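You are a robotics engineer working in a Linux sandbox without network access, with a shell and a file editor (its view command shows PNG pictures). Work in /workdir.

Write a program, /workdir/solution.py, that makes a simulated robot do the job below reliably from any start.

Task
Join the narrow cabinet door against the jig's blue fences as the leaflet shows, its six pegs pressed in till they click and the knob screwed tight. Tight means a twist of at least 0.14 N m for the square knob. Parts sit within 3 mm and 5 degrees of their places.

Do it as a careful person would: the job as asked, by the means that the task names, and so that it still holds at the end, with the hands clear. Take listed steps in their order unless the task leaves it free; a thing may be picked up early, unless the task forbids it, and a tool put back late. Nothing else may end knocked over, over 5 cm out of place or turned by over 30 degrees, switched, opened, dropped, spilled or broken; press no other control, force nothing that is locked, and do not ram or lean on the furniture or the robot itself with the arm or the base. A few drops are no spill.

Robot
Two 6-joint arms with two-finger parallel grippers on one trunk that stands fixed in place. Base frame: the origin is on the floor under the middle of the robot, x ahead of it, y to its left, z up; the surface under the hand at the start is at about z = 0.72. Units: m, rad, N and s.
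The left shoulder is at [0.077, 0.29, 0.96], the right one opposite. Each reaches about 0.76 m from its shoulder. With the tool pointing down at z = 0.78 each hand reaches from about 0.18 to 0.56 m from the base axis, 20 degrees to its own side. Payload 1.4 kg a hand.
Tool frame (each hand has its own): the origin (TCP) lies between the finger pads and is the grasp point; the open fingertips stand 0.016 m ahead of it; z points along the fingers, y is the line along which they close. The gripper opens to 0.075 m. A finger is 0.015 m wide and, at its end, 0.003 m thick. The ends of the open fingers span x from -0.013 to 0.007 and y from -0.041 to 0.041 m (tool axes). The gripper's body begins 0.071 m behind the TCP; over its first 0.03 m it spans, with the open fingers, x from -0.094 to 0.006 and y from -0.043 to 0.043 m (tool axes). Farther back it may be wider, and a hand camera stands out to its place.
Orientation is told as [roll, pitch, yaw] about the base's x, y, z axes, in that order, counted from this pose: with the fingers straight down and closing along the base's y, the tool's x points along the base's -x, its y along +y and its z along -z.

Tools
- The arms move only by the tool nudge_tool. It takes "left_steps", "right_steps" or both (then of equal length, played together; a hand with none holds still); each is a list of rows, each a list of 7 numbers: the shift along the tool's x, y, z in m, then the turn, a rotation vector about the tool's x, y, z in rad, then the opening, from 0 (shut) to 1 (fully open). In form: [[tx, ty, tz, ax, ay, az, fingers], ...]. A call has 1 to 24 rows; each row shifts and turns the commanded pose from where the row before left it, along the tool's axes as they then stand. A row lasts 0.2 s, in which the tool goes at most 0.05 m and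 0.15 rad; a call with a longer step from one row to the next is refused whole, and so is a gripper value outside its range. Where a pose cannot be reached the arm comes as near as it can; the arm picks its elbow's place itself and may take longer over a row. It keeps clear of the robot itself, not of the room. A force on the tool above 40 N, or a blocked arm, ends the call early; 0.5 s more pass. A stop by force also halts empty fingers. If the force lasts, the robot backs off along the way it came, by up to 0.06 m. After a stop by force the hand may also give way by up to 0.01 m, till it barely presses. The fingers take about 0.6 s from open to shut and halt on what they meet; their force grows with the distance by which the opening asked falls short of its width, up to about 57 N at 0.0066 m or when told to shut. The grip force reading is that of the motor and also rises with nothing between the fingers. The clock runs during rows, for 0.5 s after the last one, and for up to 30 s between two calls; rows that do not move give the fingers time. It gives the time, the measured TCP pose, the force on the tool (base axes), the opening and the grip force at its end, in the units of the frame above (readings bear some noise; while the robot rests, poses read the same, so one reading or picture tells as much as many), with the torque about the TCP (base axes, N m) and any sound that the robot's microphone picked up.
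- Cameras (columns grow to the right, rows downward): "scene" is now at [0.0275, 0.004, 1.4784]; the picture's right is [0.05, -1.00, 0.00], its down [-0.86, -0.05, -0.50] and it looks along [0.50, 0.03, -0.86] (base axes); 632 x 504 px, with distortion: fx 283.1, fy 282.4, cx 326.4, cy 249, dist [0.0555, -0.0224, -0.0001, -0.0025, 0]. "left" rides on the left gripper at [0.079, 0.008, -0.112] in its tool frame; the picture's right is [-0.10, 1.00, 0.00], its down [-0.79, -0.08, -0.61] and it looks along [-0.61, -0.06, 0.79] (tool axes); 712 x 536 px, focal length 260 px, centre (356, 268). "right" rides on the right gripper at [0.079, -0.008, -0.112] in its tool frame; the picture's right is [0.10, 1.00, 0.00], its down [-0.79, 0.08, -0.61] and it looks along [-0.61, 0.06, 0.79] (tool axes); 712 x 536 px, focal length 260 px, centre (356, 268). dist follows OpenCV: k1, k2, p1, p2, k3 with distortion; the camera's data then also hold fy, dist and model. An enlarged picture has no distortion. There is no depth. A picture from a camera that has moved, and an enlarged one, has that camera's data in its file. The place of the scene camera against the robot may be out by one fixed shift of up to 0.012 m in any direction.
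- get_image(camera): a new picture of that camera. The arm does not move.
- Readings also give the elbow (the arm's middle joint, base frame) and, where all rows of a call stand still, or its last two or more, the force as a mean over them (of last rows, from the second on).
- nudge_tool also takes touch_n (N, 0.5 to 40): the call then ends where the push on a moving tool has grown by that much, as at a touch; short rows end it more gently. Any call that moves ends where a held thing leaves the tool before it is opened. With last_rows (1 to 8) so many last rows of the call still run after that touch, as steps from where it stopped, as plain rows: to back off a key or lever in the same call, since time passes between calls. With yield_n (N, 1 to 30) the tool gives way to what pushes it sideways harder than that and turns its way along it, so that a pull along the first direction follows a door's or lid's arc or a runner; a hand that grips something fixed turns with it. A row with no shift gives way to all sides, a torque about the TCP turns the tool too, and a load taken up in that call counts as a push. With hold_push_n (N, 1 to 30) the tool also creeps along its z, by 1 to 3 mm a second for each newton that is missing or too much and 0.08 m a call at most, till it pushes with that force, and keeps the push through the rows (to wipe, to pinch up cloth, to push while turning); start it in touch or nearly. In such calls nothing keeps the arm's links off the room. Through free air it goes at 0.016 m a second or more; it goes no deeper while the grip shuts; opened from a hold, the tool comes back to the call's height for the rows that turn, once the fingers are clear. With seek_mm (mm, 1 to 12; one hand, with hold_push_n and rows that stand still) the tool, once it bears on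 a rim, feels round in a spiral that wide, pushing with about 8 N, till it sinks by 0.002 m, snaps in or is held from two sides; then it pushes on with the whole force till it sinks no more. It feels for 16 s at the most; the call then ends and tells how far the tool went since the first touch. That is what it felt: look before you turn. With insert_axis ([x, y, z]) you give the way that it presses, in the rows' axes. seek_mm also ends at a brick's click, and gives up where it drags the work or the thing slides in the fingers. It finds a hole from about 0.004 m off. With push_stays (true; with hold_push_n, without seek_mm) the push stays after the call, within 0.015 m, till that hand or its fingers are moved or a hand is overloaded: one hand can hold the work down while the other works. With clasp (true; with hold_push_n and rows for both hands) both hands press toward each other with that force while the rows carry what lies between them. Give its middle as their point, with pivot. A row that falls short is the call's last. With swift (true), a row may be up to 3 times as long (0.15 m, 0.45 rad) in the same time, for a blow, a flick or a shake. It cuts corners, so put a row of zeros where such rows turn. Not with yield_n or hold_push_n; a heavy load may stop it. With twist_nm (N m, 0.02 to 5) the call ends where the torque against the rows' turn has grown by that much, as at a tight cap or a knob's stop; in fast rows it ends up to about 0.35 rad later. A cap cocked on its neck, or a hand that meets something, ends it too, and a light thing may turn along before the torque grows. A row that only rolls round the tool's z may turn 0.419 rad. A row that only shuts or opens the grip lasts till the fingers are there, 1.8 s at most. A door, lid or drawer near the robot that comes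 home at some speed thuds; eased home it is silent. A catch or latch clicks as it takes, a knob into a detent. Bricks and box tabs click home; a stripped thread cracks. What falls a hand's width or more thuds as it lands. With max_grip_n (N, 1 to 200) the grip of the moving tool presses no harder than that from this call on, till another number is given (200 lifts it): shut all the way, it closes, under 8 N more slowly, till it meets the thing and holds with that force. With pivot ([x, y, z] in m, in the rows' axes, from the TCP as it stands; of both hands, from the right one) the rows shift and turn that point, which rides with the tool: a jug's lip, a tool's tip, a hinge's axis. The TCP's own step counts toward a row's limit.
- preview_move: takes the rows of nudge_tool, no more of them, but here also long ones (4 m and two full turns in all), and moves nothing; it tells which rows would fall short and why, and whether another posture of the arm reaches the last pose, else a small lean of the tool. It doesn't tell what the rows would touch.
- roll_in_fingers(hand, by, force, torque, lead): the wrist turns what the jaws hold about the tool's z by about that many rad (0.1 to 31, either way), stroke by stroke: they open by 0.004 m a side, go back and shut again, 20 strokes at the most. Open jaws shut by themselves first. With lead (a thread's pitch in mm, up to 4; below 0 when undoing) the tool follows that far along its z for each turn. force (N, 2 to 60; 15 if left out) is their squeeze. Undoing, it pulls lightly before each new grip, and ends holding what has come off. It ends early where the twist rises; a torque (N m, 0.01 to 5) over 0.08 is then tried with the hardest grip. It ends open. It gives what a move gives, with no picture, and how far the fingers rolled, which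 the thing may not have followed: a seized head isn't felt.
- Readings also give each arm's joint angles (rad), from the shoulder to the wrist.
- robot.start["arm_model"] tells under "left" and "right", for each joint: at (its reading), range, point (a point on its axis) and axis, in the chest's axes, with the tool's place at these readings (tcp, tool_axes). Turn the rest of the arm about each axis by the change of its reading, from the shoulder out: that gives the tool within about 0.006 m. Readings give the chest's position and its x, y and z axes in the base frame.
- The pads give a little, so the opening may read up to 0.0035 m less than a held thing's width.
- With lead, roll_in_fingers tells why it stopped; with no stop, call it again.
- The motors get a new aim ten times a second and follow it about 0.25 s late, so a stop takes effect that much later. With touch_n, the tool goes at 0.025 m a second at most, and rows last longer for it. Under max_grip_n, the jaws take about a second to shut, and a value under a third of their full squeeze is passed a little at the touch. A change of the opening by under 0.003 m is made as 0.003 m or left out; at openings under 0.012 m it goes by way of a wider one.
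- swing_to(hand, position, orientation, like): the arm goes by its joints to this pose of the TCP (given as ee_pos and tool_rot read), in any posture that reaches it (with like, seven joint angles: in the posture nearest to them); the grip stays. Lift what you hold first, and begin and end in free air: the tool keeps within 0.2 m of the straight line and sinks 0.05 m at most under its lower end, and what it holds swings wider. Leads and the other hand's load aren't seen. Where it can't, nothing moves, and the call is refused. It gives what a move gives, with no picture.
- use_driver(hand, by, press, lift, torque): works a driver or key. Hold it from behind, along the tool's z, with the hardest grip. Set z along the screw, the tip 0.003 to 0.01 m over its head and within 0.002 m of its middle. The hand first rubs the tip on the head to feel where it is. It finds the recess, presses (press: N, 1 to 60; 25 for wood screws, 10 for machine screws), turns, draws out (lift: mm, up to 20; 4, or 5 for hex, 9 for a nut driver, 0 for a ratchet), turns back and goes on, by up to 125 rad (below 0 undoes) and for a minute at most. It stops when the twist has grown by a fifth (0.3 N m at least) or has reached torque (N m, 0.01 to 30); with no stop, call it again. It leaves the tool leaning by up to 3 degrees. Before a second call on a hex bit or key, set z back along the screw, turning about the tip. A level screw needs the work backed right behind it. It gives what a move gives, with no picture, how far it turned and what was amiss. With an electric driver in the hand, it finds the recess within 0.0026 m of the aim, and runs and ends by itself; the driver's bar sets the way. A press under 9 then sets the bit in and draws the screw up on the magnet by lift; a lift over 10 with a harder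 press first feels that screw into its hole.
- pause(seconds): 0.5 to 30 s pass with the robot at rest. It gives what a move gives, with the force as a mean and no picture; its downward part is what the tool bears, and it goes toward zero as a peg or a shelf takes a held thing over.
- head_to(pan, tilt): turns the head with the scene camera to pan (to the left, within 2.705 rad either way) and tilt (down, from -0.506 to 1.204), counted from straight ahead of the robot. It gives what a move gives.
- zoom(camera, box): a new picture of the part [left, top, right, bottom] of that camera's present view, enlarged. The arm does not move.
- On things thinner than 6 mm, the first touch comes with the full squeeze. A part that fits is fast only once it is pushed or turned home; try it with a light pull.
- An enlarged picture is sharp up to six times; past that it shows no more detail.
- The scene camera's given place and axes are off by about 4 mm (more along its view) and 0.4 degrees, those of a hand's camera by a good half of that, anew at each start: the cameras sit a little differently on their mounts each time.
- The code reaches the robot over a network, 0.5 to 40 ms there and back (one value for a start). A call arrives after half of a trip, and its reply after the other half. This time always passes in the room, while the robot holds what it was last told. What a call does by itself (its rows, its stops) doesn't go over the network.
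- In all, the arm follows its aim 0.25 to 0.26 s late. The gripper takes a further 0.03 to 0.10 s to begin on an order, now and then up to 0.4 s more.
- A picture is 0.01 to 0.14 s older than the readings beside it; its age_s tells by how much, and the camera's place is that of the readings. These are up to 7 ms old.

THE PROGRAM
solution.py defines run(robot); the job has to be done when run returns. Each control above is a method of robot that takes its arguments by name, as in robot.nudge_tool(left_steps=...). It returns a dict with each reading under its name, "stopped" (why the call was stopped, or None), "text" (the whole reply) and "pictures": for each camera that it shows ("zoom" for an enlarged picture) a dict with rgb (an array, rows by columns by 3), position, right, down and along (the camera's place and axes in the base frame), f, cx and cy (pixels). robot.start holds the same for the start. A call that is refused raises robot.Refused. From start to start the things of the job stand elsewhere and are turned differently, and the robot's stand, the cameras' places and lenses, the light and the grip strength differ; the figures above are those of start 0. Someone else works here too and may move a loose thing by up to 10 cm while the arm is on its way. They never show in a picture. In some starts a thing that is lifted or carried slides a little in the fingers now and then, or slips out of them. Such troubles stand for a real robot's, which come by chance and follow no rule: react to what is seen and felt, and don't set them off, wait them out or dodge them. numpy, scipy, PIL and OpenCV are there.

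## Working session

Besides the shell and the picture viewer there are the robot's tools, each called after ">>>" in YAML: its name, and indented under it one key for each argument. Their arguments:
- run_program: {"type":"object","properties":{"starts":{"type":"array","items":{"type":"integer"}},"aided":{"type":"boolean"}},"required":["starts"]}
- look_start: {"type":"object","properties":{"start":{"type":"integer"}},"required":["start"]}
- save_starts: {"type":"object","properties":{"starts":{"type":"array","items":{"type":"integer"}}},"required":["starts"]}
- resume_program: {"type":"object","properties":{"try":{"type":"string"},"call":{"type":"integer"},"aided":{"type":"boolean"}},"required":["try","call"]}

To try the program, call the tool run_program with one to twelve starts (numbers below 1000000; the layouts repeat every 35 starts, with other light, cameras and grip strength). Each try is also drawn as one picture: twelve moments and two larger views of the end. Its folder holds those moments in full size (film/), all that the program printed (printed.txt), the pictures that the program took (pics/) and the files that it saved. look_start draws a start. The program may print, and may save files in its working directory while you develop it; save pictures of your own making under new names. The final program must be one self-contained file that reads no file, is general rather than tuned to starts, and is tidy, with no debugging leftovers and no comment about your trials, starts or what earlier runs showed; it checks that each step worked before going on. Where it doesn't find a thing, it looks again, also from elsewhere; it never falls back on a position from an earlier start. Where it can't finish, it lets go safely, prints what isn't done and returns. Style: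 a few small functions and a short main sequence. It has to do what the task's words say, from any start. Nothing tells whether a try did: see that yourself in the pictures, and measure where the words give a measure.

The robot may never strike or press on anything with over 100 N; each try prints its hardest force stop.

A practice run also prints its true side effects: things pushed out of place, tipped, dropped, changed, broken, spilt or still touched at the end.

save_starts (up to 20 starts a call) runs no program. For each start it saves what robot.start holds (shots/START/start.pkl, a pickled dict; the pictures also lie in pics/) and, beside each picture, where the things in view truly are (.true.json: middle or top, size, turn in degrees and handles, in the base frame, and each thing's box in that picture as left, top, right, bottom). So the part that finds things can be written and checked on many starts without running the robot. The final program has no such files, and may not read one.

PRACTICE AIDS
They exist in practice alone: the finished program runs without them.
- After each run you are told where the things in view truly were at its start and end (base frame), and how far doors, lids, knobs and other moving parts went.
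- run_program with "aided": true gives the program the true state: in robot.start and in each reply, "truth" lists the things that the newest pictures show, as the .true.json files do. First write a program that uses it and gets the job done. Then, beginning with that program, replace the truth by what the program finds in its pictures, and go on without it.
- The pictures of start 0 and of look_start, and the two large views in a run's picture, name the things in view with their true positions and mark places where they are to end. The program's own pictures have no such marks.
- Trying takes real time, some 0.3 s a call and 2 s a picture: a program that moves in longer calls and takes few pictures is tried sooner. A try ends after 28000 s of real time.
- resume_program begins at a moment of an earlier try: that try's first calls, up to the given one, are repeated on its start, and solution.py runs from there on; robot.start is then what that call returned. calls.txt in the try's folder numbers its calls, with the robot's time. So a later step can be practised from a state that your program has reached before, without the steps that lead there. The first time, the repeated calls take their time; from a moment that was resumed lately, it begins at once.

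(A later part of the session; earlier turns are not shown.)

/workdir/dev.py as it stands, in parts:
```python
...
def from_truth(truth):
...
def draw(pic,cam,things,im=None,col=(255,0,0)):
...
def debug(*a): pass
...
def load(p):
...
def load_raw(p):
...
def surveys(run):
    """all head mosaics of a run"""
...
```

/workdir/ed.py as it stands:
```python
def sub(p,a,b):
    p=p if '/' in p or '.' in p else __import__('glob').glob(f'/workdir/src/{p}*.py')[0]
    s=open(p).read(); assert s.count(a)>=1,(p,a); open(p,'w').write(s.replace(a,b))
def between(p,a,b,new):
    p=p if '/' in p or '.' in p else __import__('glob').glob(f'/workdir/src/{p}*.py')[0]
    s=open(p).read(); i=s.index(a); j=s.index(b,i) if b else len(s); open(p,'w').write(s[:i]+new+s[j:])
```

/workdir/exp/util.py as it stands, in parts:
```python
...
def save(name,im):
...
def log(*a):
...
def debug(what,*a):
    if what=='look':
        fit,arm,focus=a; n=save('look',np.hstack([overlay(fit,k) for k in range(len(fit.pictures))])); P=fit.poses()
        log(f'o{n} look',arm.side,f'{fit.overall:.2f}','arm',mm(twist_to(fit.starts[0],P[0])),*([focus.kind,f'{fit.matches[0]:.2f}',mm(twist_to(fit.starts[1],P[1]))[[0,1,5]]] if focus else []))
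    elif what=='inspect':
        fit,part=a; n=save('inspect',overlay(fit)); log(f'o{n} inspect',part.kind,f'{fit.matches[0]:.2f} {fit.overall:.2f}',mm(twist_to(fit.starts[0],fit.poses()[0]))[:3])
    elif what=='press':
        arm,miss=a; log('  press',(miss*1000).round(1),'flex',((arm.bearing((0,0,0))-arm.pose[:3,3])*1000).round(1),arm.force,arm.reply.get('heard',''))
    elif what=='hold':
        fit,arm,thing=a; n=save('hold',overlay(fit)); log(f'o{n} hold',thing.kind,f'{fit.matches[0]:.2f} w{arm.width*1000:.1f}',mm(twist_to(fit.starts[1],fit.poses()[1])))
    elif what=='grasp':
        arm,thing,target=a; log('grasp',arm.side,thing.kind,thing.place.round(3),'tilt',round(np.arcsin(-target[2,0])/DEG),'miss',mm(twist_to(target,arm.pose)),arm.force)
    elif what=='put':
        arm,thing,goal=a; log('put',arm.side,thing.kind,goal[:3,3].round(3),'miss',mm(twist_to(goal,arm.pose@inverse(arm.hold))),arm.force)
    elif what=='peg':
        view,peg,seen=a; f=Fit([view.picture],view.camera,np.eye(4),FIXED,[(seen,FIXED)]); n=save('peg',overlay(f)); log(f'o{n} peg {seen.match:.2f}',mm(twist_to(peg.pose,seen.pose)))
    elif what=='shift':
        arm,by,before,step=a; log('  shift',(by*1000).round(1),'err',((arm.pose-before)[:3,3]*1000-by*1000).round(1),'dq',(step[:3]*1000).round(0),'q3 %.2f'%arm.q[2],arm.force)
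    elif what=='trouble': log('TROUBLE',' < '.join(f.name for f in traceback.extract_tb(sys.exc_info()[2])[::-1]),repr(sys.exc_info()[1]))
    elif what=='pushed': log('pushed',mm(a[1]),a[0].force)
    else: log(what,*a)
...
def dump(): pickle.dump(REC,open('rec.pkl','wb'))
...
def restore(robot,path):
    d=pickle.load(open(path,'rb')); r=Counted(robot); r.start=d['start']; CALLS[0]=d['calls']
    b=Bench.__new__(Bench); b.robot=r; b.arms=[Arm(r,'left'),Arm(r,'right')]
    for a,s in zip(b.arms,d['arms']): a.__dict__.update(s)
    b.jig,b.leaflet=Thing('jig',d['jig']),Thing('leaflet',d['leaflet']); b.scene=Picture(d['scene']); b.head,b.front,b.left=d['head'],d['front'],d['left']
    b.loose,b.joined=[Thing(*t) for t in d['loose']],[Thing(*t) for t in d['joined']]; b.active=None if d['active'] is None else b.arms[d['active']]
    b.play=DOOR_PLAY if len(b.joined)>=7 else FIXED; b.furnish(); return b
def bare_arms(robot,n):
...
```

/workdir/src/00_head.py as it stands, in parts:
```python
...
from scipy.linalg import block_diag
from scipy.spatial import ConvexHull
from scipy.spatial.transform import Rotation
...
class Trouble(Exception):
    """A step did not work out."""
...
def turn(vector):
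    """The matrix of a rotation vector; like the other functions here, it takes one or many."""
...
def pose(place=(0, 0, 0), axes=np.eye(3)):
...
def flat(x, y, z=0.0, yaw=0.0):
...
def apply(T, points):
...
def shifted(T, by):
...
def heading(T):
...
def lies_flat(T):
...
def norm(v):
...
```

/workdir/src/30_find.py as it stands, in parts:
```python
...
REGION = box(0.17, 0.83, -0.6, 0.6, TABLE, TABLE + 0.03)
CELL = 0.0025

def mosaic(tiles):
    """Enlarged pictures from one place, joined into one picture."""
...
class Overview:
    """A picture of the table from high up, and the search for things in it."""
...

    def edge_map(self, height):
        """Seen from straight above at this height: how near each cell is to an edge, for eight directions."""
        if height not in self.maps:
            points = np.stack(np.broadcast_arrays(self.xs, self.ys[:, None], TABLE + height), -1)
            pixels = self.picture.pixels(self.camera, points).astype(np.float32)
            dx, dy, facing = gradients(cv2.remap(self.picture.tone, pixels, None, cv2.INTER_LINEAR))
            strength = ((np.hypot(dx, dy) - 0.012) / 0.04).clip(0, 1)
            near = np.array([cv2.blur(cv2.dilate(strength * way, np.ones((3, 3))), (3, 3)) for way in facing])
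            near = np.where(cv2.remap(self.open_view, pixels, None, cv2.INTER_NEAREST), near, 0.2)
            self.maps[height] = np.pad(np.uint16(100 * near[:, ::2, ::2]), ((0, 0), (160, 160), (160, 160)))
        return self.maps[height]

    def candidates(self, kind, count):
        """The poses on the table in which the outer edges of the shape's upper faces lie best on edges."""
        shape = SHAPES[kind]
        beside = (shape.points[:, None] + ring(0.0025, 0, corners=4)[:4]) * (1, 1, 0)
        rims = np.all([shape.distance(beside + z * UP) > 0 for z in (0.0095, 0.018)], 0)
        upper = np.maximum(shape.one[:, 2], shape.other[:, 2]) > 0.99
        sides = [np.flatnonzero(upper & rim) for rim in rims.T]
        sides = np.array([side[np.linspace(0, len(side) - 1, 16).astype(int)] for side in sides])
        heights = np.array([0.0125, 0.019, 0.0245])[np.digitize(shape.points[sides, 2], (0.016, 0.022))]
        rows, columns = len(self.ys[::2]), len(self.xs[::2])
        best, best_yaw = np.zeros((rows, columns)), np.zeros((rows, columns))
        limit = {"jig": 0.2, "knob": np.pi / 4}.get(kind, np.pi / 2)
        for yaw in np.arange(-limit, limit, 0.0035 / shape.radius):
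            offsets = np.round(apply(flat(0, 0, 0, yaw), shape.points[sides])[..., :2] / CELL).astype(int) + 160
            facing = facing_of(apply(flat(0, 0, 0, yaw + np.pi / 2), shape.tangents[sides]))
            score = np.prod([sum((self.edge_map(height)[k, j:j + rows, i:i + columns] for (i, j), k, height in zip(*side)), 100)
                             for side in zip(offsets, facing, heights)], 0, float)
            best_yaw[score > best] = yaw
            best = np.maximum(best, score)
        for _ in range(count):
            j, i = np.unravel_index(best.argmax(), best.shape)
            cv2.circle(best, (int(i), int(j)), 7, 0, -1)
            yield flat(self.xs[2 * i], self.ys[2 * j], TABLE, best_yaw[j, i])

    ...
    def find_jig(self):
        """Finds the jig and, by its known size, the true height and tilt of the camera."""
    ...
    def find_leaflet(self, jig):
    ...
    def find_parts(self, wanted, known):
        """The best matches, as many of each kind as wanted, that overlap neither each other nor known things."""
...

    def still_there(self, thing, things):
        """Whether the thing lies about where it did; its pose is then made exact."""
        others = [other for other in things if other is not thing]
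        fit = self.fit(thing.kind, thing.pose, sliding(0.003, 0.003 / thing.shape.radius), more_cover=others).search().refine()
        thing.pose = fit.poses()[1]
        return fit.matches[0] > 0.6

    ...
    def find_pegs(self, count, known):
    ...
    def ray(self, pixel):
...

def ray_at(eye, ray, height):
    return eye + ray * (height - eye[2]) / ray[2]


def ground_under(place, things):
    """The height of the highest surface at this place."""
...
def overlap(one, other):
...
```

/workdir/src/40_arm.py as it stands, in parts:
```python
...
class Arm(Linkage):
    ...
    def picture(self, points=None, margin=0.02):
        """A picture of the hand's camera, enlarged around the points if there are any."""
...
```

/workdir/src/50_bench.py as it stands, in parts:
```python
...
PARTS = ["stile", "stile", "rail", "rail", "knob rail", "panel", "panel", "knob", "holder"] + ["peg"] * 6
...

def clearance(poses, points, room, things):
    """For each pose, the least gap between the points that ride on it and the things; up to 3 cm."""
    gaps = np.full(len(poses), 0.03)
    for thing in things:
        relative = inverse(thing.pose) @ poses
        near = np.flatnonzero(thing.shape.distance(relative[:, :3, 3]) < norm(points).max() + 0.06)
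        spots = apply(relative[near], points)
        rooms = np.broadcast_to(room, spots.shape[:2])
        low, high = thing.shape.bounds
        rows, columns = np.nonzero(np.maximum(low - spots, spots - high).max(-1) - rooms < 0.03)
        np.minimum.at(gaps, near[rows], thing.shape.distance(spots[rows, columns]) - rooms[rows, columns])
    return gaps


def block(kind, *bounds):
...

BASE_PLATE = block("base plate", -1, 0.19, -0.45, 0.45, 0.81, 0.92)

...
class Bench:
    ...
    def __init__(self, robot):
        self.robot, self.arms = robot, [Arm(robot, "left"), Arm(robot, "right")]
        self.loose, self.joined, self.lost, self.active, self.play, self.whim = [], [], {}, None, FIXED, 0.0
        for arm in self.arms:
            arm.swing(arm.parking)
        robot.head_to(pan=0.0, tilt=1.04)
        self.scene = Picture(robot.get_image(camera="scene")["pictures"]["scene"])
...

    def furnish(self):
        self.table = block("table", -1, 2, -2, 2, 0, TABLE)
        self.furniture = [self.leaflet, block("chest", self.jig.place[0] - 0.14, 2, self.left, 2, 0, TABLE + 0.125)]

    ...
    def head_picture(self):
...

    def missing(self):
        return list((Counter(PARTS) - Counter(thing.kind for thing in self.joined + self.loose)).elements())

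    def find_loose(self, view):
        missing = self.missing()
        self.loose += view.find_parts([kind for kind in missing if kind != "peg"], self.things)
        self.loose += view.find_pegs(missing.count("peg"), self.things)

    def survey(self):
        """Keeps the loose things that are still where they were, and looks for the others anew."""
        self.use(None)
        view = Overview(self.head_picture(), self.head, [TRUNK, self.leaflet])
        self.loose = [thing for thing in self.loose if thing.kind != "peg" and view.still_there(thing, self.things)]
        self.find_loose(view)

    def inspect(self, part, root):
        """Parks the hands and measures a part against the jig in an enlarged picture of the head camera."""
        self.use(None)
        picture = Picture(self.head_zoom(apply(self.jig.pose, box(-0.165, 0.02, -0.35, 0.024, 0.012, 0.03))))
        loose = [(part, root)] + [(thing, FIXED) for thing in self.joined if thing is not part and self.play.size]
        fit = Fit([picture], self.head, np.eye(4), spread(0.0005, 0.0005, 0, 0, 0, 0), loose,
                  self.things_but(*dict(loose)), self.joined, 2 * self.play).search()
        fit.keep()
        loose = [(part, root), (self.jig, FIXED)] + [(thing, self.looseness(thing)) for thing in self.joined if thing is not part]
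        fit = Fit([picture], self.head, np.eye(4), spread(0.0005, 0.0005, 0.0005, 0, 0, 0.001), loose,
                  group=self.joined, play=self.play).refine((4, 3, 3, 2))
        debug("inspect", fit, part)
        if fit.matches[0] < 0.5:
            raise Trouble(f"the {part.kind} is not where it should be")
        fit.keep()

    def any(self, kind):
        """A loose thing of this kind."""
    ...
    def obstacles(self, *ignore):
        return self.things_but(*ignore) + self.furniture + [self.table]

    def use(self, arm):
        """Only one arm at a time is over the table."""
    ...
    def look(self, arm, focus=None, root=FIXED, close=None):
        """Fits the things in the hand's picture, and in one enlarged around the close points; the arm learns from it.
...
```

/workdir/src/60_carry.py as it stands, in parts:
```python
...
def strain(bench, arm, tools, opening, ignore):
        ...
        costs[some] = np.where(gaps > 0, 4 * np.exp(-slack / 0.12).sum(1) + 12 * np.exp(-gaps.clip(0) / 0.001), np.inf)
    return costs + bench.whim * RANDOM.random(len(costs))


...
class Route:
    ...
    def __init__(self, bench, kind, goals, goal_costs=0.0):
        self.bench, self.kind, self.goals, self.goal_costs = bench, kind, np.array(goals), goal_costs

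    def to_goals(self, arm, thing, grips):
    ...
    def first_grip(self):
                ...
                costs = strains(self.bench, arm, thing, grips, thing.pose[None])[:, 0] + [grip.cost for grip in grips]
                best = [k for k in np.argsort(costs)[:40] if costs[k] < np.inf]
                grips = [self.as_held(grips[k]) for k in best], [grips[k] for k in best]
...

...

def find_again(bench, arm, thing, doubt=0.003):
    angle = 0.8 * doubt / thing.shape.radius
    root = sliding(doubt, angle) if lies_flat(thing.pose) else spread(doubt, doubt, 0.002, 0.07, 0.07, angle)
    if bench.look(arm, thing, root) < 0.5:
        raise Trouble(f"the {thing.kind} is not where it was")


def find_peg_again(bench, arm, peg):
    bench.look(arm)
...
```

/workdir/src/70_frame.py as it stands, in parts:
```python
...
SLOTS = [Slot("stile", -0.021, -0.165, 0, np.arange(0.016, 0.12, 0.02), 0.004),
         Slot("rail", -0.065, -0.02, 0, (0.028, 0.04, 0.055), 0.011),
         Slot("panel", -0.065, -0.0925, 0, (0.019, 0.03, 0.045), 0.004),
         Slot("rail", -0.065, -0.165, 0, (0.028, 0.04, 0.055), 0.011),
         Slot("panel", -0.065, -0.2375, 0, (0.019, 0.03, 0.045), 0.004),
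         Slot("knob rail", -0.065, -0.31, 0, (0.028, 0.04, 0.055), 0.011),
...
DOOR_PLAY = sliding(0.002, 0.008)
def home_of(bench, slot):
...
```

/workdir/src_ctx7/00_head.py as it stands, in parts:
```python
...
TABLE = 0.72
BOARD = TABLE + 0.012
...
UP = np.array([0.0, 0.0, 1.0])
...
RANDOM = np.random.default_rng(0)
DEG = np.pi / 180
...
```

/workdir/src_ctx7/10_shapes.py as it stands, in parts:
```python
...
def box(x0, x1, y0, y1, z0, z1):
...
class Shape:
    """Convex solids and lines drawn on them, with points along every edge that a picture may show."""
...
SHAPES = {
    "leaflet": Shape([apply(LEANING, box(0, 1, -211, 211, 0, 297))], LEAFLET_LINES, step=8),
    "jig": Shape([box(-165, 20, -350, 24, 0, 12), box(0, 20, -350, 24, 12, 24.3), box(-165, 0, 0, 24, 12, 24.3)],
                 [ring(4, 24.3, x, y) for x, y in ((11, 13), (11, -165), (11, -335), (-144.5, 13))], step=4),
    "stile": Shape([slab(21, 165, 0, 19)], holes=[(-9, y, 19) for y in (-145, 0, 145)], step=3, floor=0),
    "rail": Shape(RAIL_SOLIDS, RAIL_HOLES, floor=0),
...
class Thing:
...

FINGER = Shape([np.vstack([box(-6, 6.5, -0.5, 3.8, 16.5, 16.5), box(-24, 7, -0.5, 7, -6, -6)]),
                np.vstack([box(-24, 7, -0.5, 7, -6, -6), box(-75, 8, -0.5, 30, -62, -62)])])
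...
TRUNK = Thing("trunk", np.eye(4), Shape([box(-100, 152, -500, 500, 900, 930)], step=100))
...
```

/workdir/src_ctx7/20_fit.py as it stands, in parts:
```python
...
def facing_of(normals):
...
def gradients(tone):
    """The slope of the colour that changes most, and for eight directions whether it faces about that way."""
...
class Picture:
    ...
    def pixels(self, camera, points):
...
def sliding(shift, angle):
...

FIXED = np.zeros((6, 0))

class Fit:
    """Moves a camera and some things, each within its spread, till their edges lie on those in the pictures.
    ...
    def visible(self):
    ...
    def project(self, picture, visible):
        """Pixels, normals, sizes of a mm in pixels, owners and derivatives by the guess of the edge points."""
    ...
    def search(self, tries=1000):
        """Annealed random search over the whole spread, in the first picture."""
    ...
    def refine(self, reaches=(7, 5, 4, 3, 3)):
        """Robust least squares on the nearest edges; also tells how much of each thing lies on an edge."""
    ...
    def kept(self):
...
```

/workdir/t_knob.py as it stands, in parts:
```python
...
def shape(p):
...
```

```bash
cd /workdir && python - <<'E'
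exec(open('ed.py').read())
sub('60','''    return costs + bench.whim * RANDOM.random(len(costs))
''','''    return costs
''')
sub('60','''        self.bench, self.kind, self.goals, self.goal_costs = bench, kind, np.array(goals), goal_costs
''','''        self.bench, self.kind, self.goals = bench, kind, np.array(goals)
        self.goal_costs = goal_costs + bench.whim * RANDOM.random(len(goals))
''')
sub('60','''                best = [k for k in np.argsort(costs)[:40]''','''                costs += self.bench.whim * RANDOM.random(len(costs))
                best = [k for k in np.argsort(costs)[:40]''')
sub('20','''FIXED = np''','''def tumbling(thing, shift):
    """A spread in all six ways, each of which moves the thing's corners by about this much."""
    half = np.ptp(thing.shape.bounds, axis=0) / 2
    return block_diag(shift * np.eye(3), thing.pose[:3, :3] * shift / np.sqrt(half @ half - half ** 2))


FIXED = np''')
between('60','def find_again(','def find_peg_again(','''def find_again(bench, arm, thing, doubt=0.003):
    root = sliding(doubt, 0.8 * doubt / thing.shape.radius) if lies_flat(thing.pose) else tumbling(thing, 0.7 * doubt)
    if bench.look(arm, thing, root) < 0.5:
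        raise Trouble(f"the {thing.kind} is not where it was")


''')
# clearance moves ahead of the finding code
s=open('src/50_bench.py').read(); i=s.index('def clearance('); j=s.index('BASE_PLATE ='); part=s[i:j]
open('src/50_bench.py','w').write(s[:i]+s[j:])
sub('10','''FINGER = Shape(''',part+'''TABLE_TOP = block("table", -1, 2, -2, 2, 0, TABLE)
FINGER = Shape(''')
sub('50','''        self.table = block("table", -1, 2, -2, 2, 0, TABLE)
''','')
sub('50','self.furniture + [self.table]','self.furniture + [TABLE_TOP]')
sub('30','''    return eye + ray * (height - eye[2]) / ray[2]''','''    return eye + ray * (height - eye[2]) / ray[..., 2:]''')
sub('30','''    def still_there(self''','''    def traced(self, thing):
        """The cells and directions, in the edge map at the fallen things' height, of the edges that the thing shows."""
        eye, chosen = self.camera[:3, 3], Fit([], self.camera, np.eye(4), FIXED, [(thing, FIXED)]).visible()[0]
        points, ends = (ray_at(eye, apply(thing.pose, thing.shape.points[chosen] + k * thing.shape.tangents[chosen]) - eye,
                               TABLE + FALLEN) for k in (0, 0.001))
        cells = np.round((points[:, :2] - (self.xs[0], self.ys[0])) / CELL).astype(int) + MARGIN
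        return np.c_[facing_of(np.cross(ends - points, UP)), cells[:, ::-1]]

    def find_fallen(self, kind, place, known):
        """The best match for a thing that has come to rest near this place, in any way that it can."""
        explained = np.zeros(self.edge_map(FALLEN).shape, bool)
        for thing in known:
            explained[tuple(self.traced(thing).clip(0, np.array(explained.shape) - 1).T)] = True
        explained = maximum_filter(explained, 3, mode="wrap")
        edges = np.where(explained, self.edge_map(FALLEN).clip(max=20), self.edge_map(FALLEN))
        place, guesses = np.r_[place[:2].clip(REGION[0, :2], REGION[-1, :2]), TABLE + FALLEN], []
        for axes in fallen_axes(kind):
            T = pose(place - axes @ np.mean(SHAPES[kind].bounds, 0), axes)
            cells = self.traced(Thing(kind, T))
            scores = sum(edges[k, j - 50:j + 50, i - 50:i + 50] for k, j, i in cells[np.linspace(0, len(cells) - 1, 60).astype(int)])
            j, i = np.unravel_index(scores.argmax(), scores.shape)
            guesses.append((scores.max(), shifted(T, (CELL * (i - 50), CELL * (j - 50), 0))))
        options = []
        for _, T in sorted(guesses, key=lambda guess: -int(guess[0]))[:25]:
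            thing = Thing(kind, T @ flat(0, 0, 0, np.pi * (kind == "stile") * (len(options) % 2)))
            for shift in (0.003, 0.0015):
                fit = self.fit(kind, self.settled(thing, known), tumbling(thing, shift), more_cover=known)
                thing = fit.search(400).refine().kept()
            thing.pose = self.settled(thing, known)
            thing = self.fit(kind, thing.pose, tumbling(thing, 0.0003), more_cover=known).refine((3, 2)).kept()
            options.append((thing.match + edges[tuple(self.traced(thing).T)].mean() / 100, thing))
        debug("fallen", self, options)
        return max(options, key=lambda option: option[0])[1]

    def settled(self, thing, known):
        """The thing's pose, moved along the line of sight till it rests on something."""
        sight = (thing.place - self.camera[:3, 3]) / norm(thing.place - self.camera[:3, 3])
        poses = shifted(thing.pose, np.outer(np.arange(-0.05, 0.05, 0.001), sight))
        sunk = clearance(poses, thing.shape.skin, 0.0, [*known, TABLE_TOP]) < -0.0012
        return poses[max(0, np.r_[sunk, True].argmax() - 2)]

    def still_there(self''')
sub('30','''def ray_at(''','''def fallen_axes(kind):
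    """The ways in which a part may lean on something, or the knob may topple."""
    if kind == "knob":
        return [turn(yaw * DEG * UP) @ turn((0, lean * DEG, 0)) for lean in (0, 73, 180) for yaw in range(0, 360, 10)]
    size = np.ptp(SHAPES[kind].bounds, axis=0)
    leans = [turn((a / size[1], b / size[0], 0)) for a, b in itertools.product(np.arange(-2, 3) * 0.013, repeat=2)]
    return [turn(yaw * UP) @ lean for lean in leans for yaw in np.arange(0, np.pi, 0.004 / SHAPES[kind].radius)]


def ray_at(''')
sub('30','CELL = 0.0025','CELL, MARGIN, FALLEN = 0.0025, 160, 0.019')
sub('30','((0, 0), (160, 160), (160, 160))','((0, 0), (MARGIN, MARGIN), (MARGIN, MARGIN))')
sub('30','astype(int) + 160','astype(int) + MARGIN')
sub('00','from scipy.spatial import','from scipy.ndimage import maximum_filter\nfrom scipy.spatial import')
E
cat > t_fall.py <<'E'
exec(open('dev.py').read())
run=sys.argv[1]
S=surveys(run); print(len(S))
E
cat t_find.py | head -40; ls runs/023_start0/pics | sort -n | tail -30 | tr '\n' ' '; ls runs/041_start2/pics | sort -n | sed -n '1,12p;75,100p' | tr '\n' ' '
```

```text
from dev import *
W=['stile']*2+['rail']*2+['knob rail']+['panel']*2+['holder','knob']
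for st in map(int,sys.argv[1:]):
    o=pickle.load(open(f'runs/004_start{st}/out.pkl','rb'))
    t0=time.time(); pic=mosaic([r['pictures']['zoom'] for r in o[1:]]); ov=Overview(pic,pic.told,[TRUNK])
    jig=ov.find_jig(); lf=ov.find_leaflet(jig); t1=time.time(); ov=Overview(pic,ov.camera,[TRUNK,lf])
    parts=ov.find_parts(W,[jig])
    tr=from_truth(o[0]['truth']); s=''
    for t in tr:
        c=[p for p in parts if p.kind==t.kind and norm(p.place-t.place)<0.03]
        per={'stile':2*np.pi,'knob':np.pi/2}.get(t.kind,np.pi)
        s+=f'|{t.kind} '+(f'{c[0].match:.2f} {(c[0].place-t.place)[0]*1000:.0f},{(c[0].place-t.place)[1]*1000:.0f},{wrap(heading(c[0].pose)-heading(t.pose),per)/DEG:.0f}' if c else 'MISS')
    print(st,f'{t1-t0:.1f} {time.time()-t1:.1f}s leaf {lf.match:.2f}',np.round((lf.place-jig.place)[:2]*1000),round(heading(lf.pose)/DEG),len(parts),s)
    cv2.imwrite(f'tmp/s{st}.png',draw(pic,ov.camera,parts+[jig,lf])[...,::-1])
232_zoom.json 232_zoom.png 233_zoom.json 233_zoom.png 234_zoom.json 234_zoom.png 235_zoom.json 235_zoom.png 236_zoom.json 236_zoom.png 237_zoom.json 237_zoom.png 238_zoom.json 238_zoom.png 239_zoom.json 239_zoom.png 240_zoom.json 240_zoom.png 241_zoom.json 241_zoom.png 243_zoom.json 243_zoom.png 244_zoom.json 244_zoom.png 245_zoom.json 245_zoom.png 246_zoom.json 246_zoom.png 247_zoom.json 247_zoom.png 000_left.json 000_left.png 000_right.json 000_right.png 000_scene.json 000_scene.png 004_scene.json 004_scene.png 005_zoom.json 005_zoom.png 006_zoom.json 006_zoom.png 161_zoom.json 161_zoom.png 163_left.json 163_left.png 180_zoom.json 180_zoom.png 182_right.json 182_right.png 195_zoom.json 195_zoom.png 199_zoom.json 199_zoom.png 200_right.json 200_right.png 212_zoom.json 212_zoom.png 214_left.json 214_left.png 226_zoom.json 226_zoom.png 229_left.json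 229_left.png 233_left.json 233_left.png 239_zoom.json 239_zoom.png 
```

```bash
cd /workdir && python - <<'E'
exec(open('ed.py').read())
between('50','    def missing(self','    def inspect(self','''    def missing(self):
        return list((Counter(PARTS) - Counter(thing.kind for thing in self.joined + self.loose)).elements())

    def find_loose(self, view):
        """Looks for the missing things: first lying flat, then fallen near where they were last known."""
        found = view.find_parts([kind for kind in self.missing() if kind != "peg"], self.things)
        self.loose += [thing for thing in found if thing.match > SURE]
        doubtful = [thing for thing in found if thing.match <= SURE]
        for kind in self.missing():
            options = [thing for thing in doubtful if thing.kind == kind and not any(overlap(thing, other) for other in self.things)]
            near = options + [thing for thing in self.lost if thing.kind == kind]
            fallen = [view.find_fallen(kind, thing.place, self.things) for thing in near[:3]]
            options += [thing for thing in fallen if thing.match > 0.6]
            if options:
                self.loose.append(max(options, key=lambda thing: thing.match + 0.06 * lies_flat(thing.pose)))
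        self.loose += view.find_pegs(self.missing().count("peg"), self.things)
        debug("found", self, view)

    def survey(self):
        """Keeps the loose things that are still where they were, and looks for the others anew."""
        self.use(None)
        view = Overview(self.head_picture(), self.head, [TRUNK, self.leaflet])
        self.lost = [thing for thing in self.lost if thing.kind in self.missing()]
        for thing in list(self.loose):
            if thing.kind == "peg" or not view.still_there(thing, self.things):
                self.loose.remove(thing)
                self.lost[:0] = [thing] * (thing.kind != "peg")
        self.find_loose(view)

''')
sub('50','= [], [], {}, None','= [], [], [], None')
sub('30','''        thing.pose = fit.poses()[1]
        return fit.matches[0] > 0.6''','''        thing.pose = fit.poses()[1]
        return fit.matches[0] > SURE''')
sub('30','CELL, MARGIN','SURE = 0.82\nCELL, MARGIN')
sub('30','''            options.append((thing.match + edges''','''            if thing.pose[2, 2] > 0.998:
                level = flat(*thing.place[:2], max(TABLE, min(BOARD, ground_under(thing.place, known))), heading(thing.pose))
                if abs(level[2, 3] - thing.place[2]) < 0.003:
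                    thing = self.fit(kind, level, sliding(0.001, 0.001 / thing.shape.radius), more_cover=known).refine().kept()
            options.append((thing.match + edges''')
sub('exp/util.py',"    elif what=='pushed'","""    elif what=='fallen': log('fallen',a[1][0][1].kind,[(round(s,2),round(t.match,2),round(np.arccos(min(1,t.pose[2,2]))/DEG)) for s,t in sorted(a[1],key=lambda o:-o[0])[:3]])
    elif what=='found':
        b,view=a; im=view.picture.rgb.copy()
        for t in b.loose:
            f=Fit([view.picture],view.camera,np.eye(4),FIXED,[(t,FIXED)])
            for w in f.project(view.picture,f.visible())[0]: cv2.circle(im,(int(w[0]*16),int(w[1]*16)),10,(255,0,0),-1,cv2.LINE_AA,4)
        n=save('found',im); log(f'o{n} found, missing',b.missing(),[(t.kind,round(t.match,2),round(np.arccos(min(1,t.pose[2,2]))/DEG)) for t in b.loose if t.kind!='peg' and (t.match<.86 or not lies_flat(t.pose))])
        th=lambda t:(t.kind,t.pose)
        pickle.dump(dict(call=CALLS[0],camera=view.camera,jig=b.jig.pose,leaflet=b.leaflet.pose,loose=list(map(th,b.loose)),joined=list(map(th,b.joined)),lost=list(map(th,b.lost))),open(f'found{n:03d}.pkl','wb'))
    elif what=='pushed'""")
sub('exp/util.py',"b.play=DOOR_PLAY if","b.lost=[]; b.whim=0.0; b.play=DOOR_PLAY if")
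E
cat >> dev.py <<'E'
def mosaic_at(run,last):
    fs=[glob.glob(f'/workdir/runs/{run}/pics/{k:03d}_zoom.png')[0][:-4] for k in range(last-5,last+1)]
    return mosaic([load_raw(f) for f in fs])
def crop(im,pic,cam,place,r=110,scale=2):
    c=pic.pixels(cam,place).astype(int); p=np.pad(im,((r,r),(r,r),(0,0))); return cv2.resize(p[c[1]:c[1]+2*r,c[0]:c[0]+2*r],None,fx=scale,fy=scale,interpolation=cv2.INTER_CUBIC)
E
cat > t_fall.py <<'E'
exec(open('dev.py').read())
def debug(w,*a):
    if w=='fallen': print('  ',[(round(s,2),round(t.match,2),round(np.arccos(min(1,t.pose[2,2]))/DEG),t.place.round(3).tolist()) for s,t in sorted(a[1],key=lambda o:-o[0])[:4]])
ims=[]
for run,last,n,kind,near in (('023_start0',247,2,'rail',(.49,.2)),('041_start2',435,6,'stile',(.42,0.01))):
    if run.startswith('023'): 
        print(open(f'runs/{run}/log.txt').read().count('JOINED'))
    pic=mosaic_at(run,last); ov=Overview(pic,pic.told,[TRUNK]); jig=ov.find_jig(); lf=ov.find_leaflet(jig); ov=Overview(pic,ov.camera,[TRUNK,lf])
    class B: pass
    b=B(); b.jig=jig
    known=[jig]+[Thing(s.kind,home_of(b,s)) for s in SLOTS[:n]]
    print([(t.kind,round(t.match,2)) for t in ov.find_parts(['stile']*2+['rail']*2+['knob rail']+['panel']*2+['holder','knob'],known)])
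    t0=time.time(); t=ov.find_fallen(kind,np.array(near),known); print(time.time()-t0)
    ims.append(crop(draw(pic,ov.camera,known+[t]),pic,ov.camera,t.place,300,1))
cv2.imwrite('/tmp/m.png',np.hstack(ims)[...,::-1])
E
grep -n "zoom" runs/041_start2/calls.txt | sed -n '/^42[89]/,/^44/p' | tr '\n' ' '; python t_fall.py
```

```text
4Traceback (most recent call last):
  File "/workdir/t_fall.py", line 8, in <module>
    pic=mosaic_at(run,last); ov=Overview(pic,pic.told,[TRUNK]); jig=ov.find_jig(); lf=ov.find_leaflet(jig); ov=Overview(pic,ov.camera,[TRUNK,lf])
  File "<string>", line 39, in mosaic_at
IndexError: list index out of range
```

```bash
cd /workdir && sed -n 426,440p runs/041_start2/calls.txt; sed -n 186,204p runs/023_start0/calls.txt; ls runs/023_start0/pics/*.png | tail -40 | xargs -n1 basename | tr '\n' ' '; ls runs/041_start2/pics/4[3-6]*.png | xargs -n1 basename | tr '\n' ' '
```

```text
426 547.2 s nudge_tool
427 547.2 s get_image
428 549.2 s nudge_tool
429 551.2 s swing_to
430 551.2 s zoom
431 551.2 s zoom
432 551.2 s zoom
433 551.2 s zoom
434 551.2 s zoom
435 551.3 s zoom
436 558.2 s nudge_tool
437 558.2 s get_image
438 559.8 s nudge_tool
439 561.2 s nudge_tool
440 562.0 s swing_to
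186 254.8 s nudge_tool
187 254.8 s zoom
188 258.3 s nudge_tool
189 259.0 s swing_to
190 260.5 s nudge_tool
191 262.2 s swing_to
192 262.2 s zoom
193 262.2 s zoom
194 262.2 s zoom
195 262.3 s zoom
196 262.3 s zoom
197 262.3 s zoom
198 264.8 s zoom
199 264.8 s zoom
200 264.8 s zoom
201 264.8 s zoom
202 264.9 s zoom
203 264.9 s zoom
204 267.2 s zoom
131_left.png 138_zoom.png 141_left.png 152_zoom.png 156_left.png 162_zoom.png 165_zoom.png 166_left.png 176_zoom.png 178_left.png 191_zoom.png 194_left.png 199_left.png 206_zoom.png 208_left.png 218_zoom.png 223_zoom.png 224_zoom.png 225_zoom.png 226_zoom.png 227_zoom.png 228_zoom.png 229_zoom.png 230_zoom.png 231_zoom.png 232_zoom.png 233_zoom.png 234_zoom.png 235_zoom.png 236_zoom.png 237_zoom.png 238_zoom.png 239_zoom.png 240_zoom.png 241_zoom.png 243_zoom.png 244_zoom.png 245_zoom.png 246_zoom.png 247_zoom.png 438_zoom.png 440_zoom.png 441_right.png 452_zoom.png 454_right.png 462_right.png 468_zoom.png 
```

```bash
cd /workdir && sed -i "s/'023_start0',247/'023_start0',228/; s/'041_start2',435/'041_start2',492/" t_fall.py && python - <<'E'
exec(open('ed.py').read())
sub('exp/util.py',"pickle.dump(dict(call=CALLS[0],camera","pickle.dump(dict(png=cv2.imencode('.png',view.picture.rgb)[1],f=view.picture.f,centre=view.picture.centre,call=CALLS[0],camera")
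E
python t_fall.py
```

```text
4
[('stile', np.float64(1.0)), ('knob rail', np.float64(0.92)), ('holder', np.float64(0.81)), ('knob', np.float64(0.66)), ('panel', np.float64(0.55))]
   [(np.float64(1.74), np.float64(0.88), 5, [0.431, 0.176, 0.723]), (np.float64(1.74), np.float64(0.88), 6, [0.431, 0.176, 0.723]), (np.float64(1.74), np.float64(0.88), 6, [0.431, 0.176, 0.723]), (np.float64(1.73), np.float64(0.88), 6, [0.431, 0.176, 0.722])]
2.1391048431396484
[('holder', np.float64(0.87)), ('knob', np.float64(0.67))]
   [(np.float64(1.53), np.float64(0.77), 37, [0.398, 0.003, 0.748]), (np.float64(1.52), np.float64(0.74), 25, [0.408, 0.004, 0.738]), (np.float64(1.5), np.float64(0.74), 38, [0.395, 0.004, 0.755]), (np.float64(1.49), np.float64(0.7), 24, [0.406, 0.005, 0.742])]
4.76982855796814
```

View /tmp/m.png

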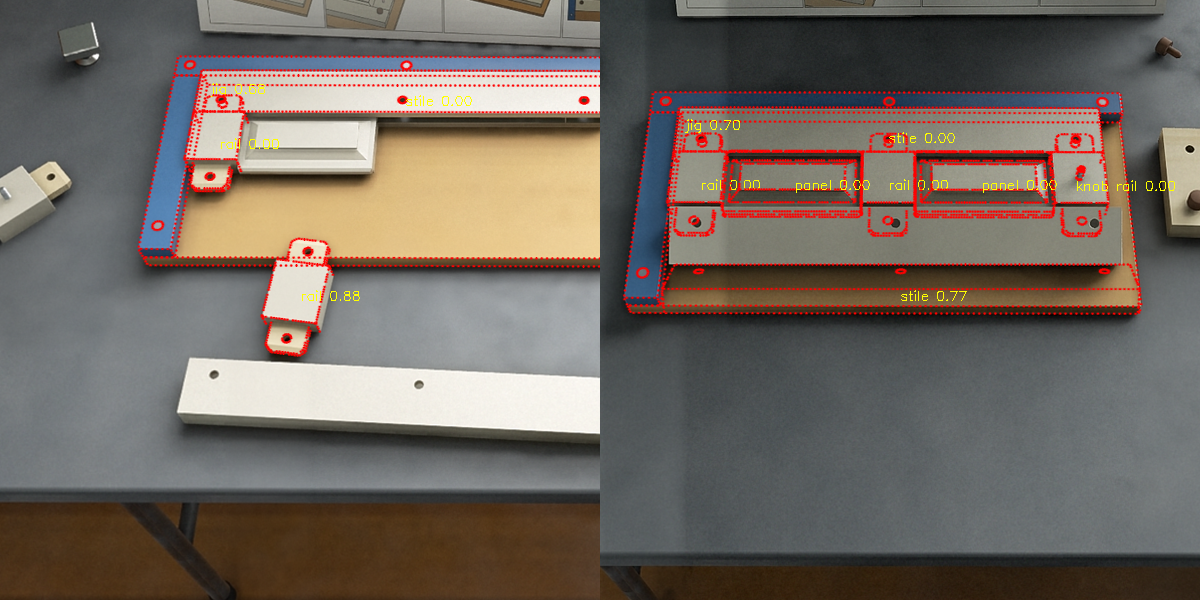

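```bash
cd /workdir && python - <<'E'
exec(open('ed.py').read())
between('30','    def traced(self','    def settled(self','''    def traced(self, thing):
        """Where the thing's visible edges lie in the map at the fallen things' height: direction, row and column."""
        chosen = Fit([], self.camera, np.eye(4), FIXED, [(thing, FIXED)]).visible()[0]
        points, ends = (self.on_map(thing, thing.shape.points[chosen] + k * thing.shape.tangents[chosen]) for k in (0, 0.001))
        return np.c_[facing_of(np.cross(ends - points, UP)), np.round(points[:, 1::-1]).astype(int)]

    def on_map(self, thing, points):
        eye = self.camera[:3, 3]
        return (ray_at(eye, apply(thing.pose, points) - eye, TABLE + FALLEN) - (self.xs[0], self.ys[0], 0)) / CELL + MARGIN

    def clues(self, known):
        """Maps of the edges that no known thing explains, and a last one of where the colour is pale."""
        edges = self.edge_map(FALLEN)
        explained = np.zeros(edges.shape, bool)
        for thing in known:
            explained[tuple(self.traced(thing).clip(0, np.array(edges.shape) - 1).T)] = True
        pale = self.from_above(((0.35 - norm(self.hue)) / 0.15).clip(0, 1), FALLEN)[::2, ::2]
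        edges = np.where(maximum_filter(explained, 3, mode="wrap"), edges.clip(max=20), edges)
        return np.vstack([edges, np.pad(np.uint16(100 * pale), MARGIN)[None]])

    def signs(self, thing):
        """The cells of those maps in which the thing shows."""
        edges, points = self.traced(thing), thing.shape.points
        face = self.on_map(thing, points[np.abs(points[:, 2] - 0.019) < 0.0005] * (0.5, 0.85, 1))
        face = np.c_[np.full(len(face), 8), np.round(face[:, 1::-1]).astype(int)]
        counts = (60, 0 if thing.kind == "knob" else 20)
        return np.vstack([cells[np.linspace(0, len(cells) - 1, n).astype(int)] for cells, n in zip((edges, face), counts)])

    def find_fallen(self, kind, place, known):
        """The best match for a thing that has come to rest near this place, in any way that it can."""
        clues, guesses, options = self.clues(known), [], []
        place = np.r_[place[:2].clip(REGION[0, :2], REGION[-1, :2]), TABLE + FALLEN]
        for axes in fallen_axes(kind):
            T = pose(place - axes @ np.mean(SHAPES[kind].bounds, 0), axes)
            scores = sum(clues[k, j - 50:j + 50, i - 50:i + 50] for k, j, i in self.signs(Thing(kind, T)))
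            j, i = np.unravel_index(scores.argmax(), scores.shape)
            guesses.append((int(scores.max()), shifted(T, (CELL * (i - 50), CELL * (j - 50), 0))))
        for count, (_, T) in enumerate(sorted(guesses, key=lambda guess: -guess[0])[:24]):
            thing = self.rested(Thing(kind, T @ flat(0, 0, 0, np.pi * (kind == "stile") * count)), known)
            options.append((thing.match + clues[tuple(self.signs(thing).T)].mean() / 100, thing))
        debug("fallen", self, options)
        return max(options, key=lambda option: option[0])[1]

    def rested(self, thing, known):
        """The thing fitted in all six ways, so that it still rests on something."""
        for shift in (0.003, 0.0015, 0.0003):
            fit = self.fit(thing.kind, self.settled(thing, known), tumbling(thing, shift), more_cover=known)
            thing = fit.search(400).refine().kept()
        level = flat(*thing.place[:2], min(BOARD, ground_under(thing.place, known)), heading(thing.pose))
        if thing.pose[2, 2] > 0.998 and abs(level[2, 3] - thing.place[2]) < 0.003:
            return self.fit(thing.kind, level, sliding(0.001, 0.001 / thing.shape.radius), more_cover=known).refine().kept()
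        return thing

''')
between('30','''            points = np.stack(np.broadcast_arrays''','''            strength =''','''            dx, dy, facing = gradients(self.from_above(self.picture.tone, height))
''')
sub('30','''np.where(cv2.remap(self.open_view, pixels, None, cv2.INTER_NEAREST), near, 0.2)''','''np.where(self.from_above(self.open_view, height), near, 0.2)''')
sub('30','''    def edge_map(self''','''    def from_above(self, image, height):
        points = np.stack(np.broadcast_arrays(self.xs, self.ys[:, None], TABLE + height), -1)
        return cv2.remap(image, self.picture.pixels(self.camera, points).astype(np.float32), None, cv2.INTER_LINEAR)

    def edge_map(self''')
E
sed -i "s/round(s,2),round(t.match,2)/round(float(s),2),round(float(t.match),2)/; s/round(t.match,2)) for t in ov/round(float(t.match),2)) for t in ov/" t_fall.py exp/util.py; sed -i 's/(t.kind,round(t.match,2)/(t.kind,round(float(t.match),2)/' exp/util.py;  python t_fall.py; python t_find.py 0 1 2 3 4 5 6 7 8 9 10 11 | sed -E 's/ -?[0-9]+,-?[0-9]+,-?[0-9]+//g'
```

```text
4
[('stile', 1.0), ('knob rail', 0.92), ('holder', 0.81), ('knob', 0.66), ('panel', 0.55)]
   [(1.78, 0.87, 5, [0.431, 0.176, 0.723]), (1.78, 0.88, 5, [0.431, 0.176, 0.723]), (1.78, 0.88, 6, [0.431, 0.176, 0.723]), (1.78, 0.88, 5, [0.431, 0.176, 0.723])]
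3.5308287143707275
[('holder', 0.87), ('knob', 0.67)]
   [(1.77, 1.0, 29, [0.456, 0.007, 0.742]), (1.77, 1.0, 29, [0.456, 0.007, 0.742]), (1.76, 1.0, 30, [0.456, 0.007, 0.743]), (1.71, 0.95, 28, [0.454, 0.007, 0.744])]
6.8759238719940186
0 1.6 1.6s leaf 0.72 [  58. -192.] -3 9 |stile 0.99|stile 0.99|rail 0.97|rail 0.97|knob rail 0.91|panel 0.55|panel 0.57|knob 0.65
1 1.8 1.5s leaf 0.72 [  75. -107.] -8 9 |stile 0.95|stile 0.99|rail 0.93|rail 0.88|knob rail 0.94|panel 0.70|panel 0.83|knob 0.75
2 1.6 1.7s leaf 0.67 [ 122. -190.] 0 9 |stile 0.99|stile 1.00|rail 0.94|rail 0.97|knob rail 0.82|panel 0.77|panel 0.63|knob 0.69
3 1.7 1.4s leaf 0.73 [ 78. -51.] 1 9 |stile 0.90|stile 1.00|rail 0.97|rail 0.91|knob rail 0.90|panel 0.79|panel 0.79|knob 0.66
4 1.9 1.8s leaf 0.68 [  59. -227.] -4 9 |stile 0.99|stile 1.00|rail 0.94|rail 0.92|knob rail 0.90|panel 0.61|panel 0.61|knob 0.77
5 1.9 1.8s leaf 0.66 [  95. -143.] 3 9 |stile 0.73|stile 1.00|rail 0.79|rail 0.82|knob rail 0.82|panel 0.68|panel 0.63|knob 0.70
6 1.8 1.9s leaf 0.70 [  97. -166.] -2 9 |stile 1.00|stile 1.00|rail 0.85|rail 0.88|knob rail 0.87|panel 0.80|panel 0.68|knob 0.70
7 1.8 1.7s leaf 0.65 [  93. -112.] -13 9 |stile 1.00|stile 0.99|rail 0.98|rail 0.94|knob rail 0.91|panel 0.71|panel 0.73|knob 0.74
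8 1.6 1.7s leaf 0.69 [  80. -155.] 4 9 |stile 0.98|stile 1.00|rail 0.88|rail 0.93|knob rail 0.81|panel 0.79|panel 0.70|knob 0.76
9 1.5 1.5s leaf 0.64 [ 119. -178.] -7 9 |stile 0.99|stile 0.99|rail 0.96|rail 0.92|knob rail 0.89|panel 0.62|panel 0.61|knob 0.67
10 1.4 1.4s leaf 0.65 [  49. -176.] -3 9 |stile 0.91|stile 1.00|rail 0.98|rail 0.98|knob rail 0.81|panel 0.80|panel 0.75|knob 0.80
11 1.7 1.7s leaf 0.59 [  78. -146.] -13 8 |stile 0.88|stile MISS|rail 0.96|rail 0.89|knob rail 0.85|panel 0.73|panel 0.88|knob 0.74
```

View /tmp/m.png

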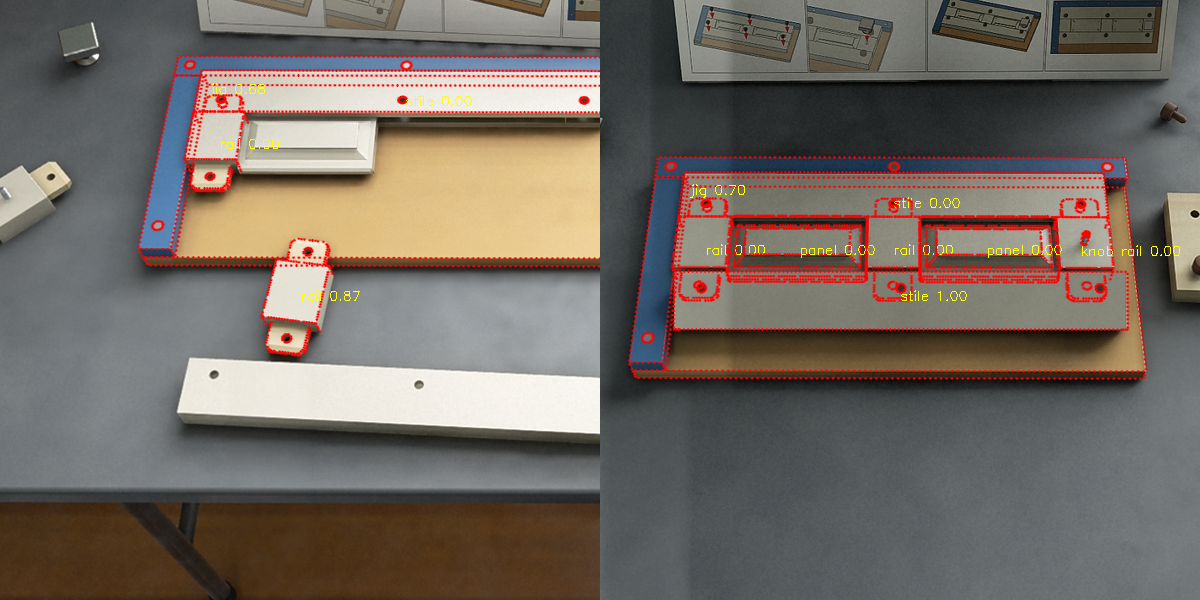

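```bash
cd /workdir && cat > /tmp/t.py <<'E'
exec(open('dev.py').read())
W=['stile']*2+['rail']*2+['knob rail']+['panel']*2+['holder','knob']
for st in range(12):
    o=pickle.load(open(f'runs/004_start{st}/out.pkl','rb'))
    pic=mosaic([r['pictures']['zoom'] for r in o[1:]]); ov=Overview(pic,pic.told,[TRUNK]); jig=ov.find_jig()
    def hue(P):
        px=pic.pixels(ov.camera,P).astype(np.float32); return np.median(cv2.remap(ov.hue,px[None],None,cv2.INTER_LINEAR)[0],0)
    tr=from_truth(o[0]['truth'])
    s=[hue(apply(t.pose,t.shape.points[np.abs(t.shape.points[:,2]-.019)<.0005]*(.5,.85,1))) for t in tr if t.kind in('stile','panel','rail')]
    print(st,'board',hue(apply(jig.pose,box(-.13,-.03,-.3,-.05,.012,.012))),'fence',hue(apply(jig.pose,box(.008,.012,-.3,-.05,.024,.024))),'parts',norm(np.array(s)),np.mean(s,0))
E
python /tmp/t.py
```

```text
0 board [0.18 0.38] fence [-0.22 -0.22] parts [0.06 0.06 0.09 0.08 0.05 0.04] [0.04 0.05]
1 board [0.23 0.39] fence [-0.28 -0.25] parts [0.1  0.1  0.12 0.11 0.08 0.09] [0.05 0.08]
2 board [0.21 0.39] fence [-0.3  -0.26] parts [0.08 0.08 0.09 0.09 0.06 0.06] [0.04 0.07]
3 board [0.23 0.4 ] fence [-0.22 -0.22] parts [0.08 0.08 0.11 0.09 0.07 0.06] [0.03 0.07]
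4 board [0.19 0.38] fence [-0.19 -0.19] parts [0.06 0.06 0.1  0.1  0.03 0.03] [0.03 0.05]
5 board [0.24 0.4 ] fence [-0.27 -0.24] parts [0.11 0.11 0.12 0.11 0.11 0.14] [0.06 0.09]
6 board [0.2  0.37] fence [-0.12 -0.15] parts [0.08 0.09 0.09 0.11 0.07 0.08] [0.04 0.08]
7 board [0.2  0.36] fence [-0.13 -0.13] parts [0.1  0.1  0.11 0.11 0.11 0.11] [0.06 0.09]
8 board [0.2  0.39] fence [-0.24 -0.23] parts [0.08 0.08 0.09 0.1  0.07 0.06] [0.04 0.07]
9 board [0.2  0.37] fence [-0.15 -0.17] parts [0.09 0.09 0.1  0.11 0.09 0.09] [0.05 0.07]
10 board [0.24 0.41] fence [-0.11 -0.15] parts [0.08 0.08 0.1  0.11 0.06 0.07] [0.04 0.08]
11 board [0.23 0.42] fence [-0.35 -0.28] parts [0.11 0.09 0.11 0.11 0.08 0.08] [0.04 0.08]
```

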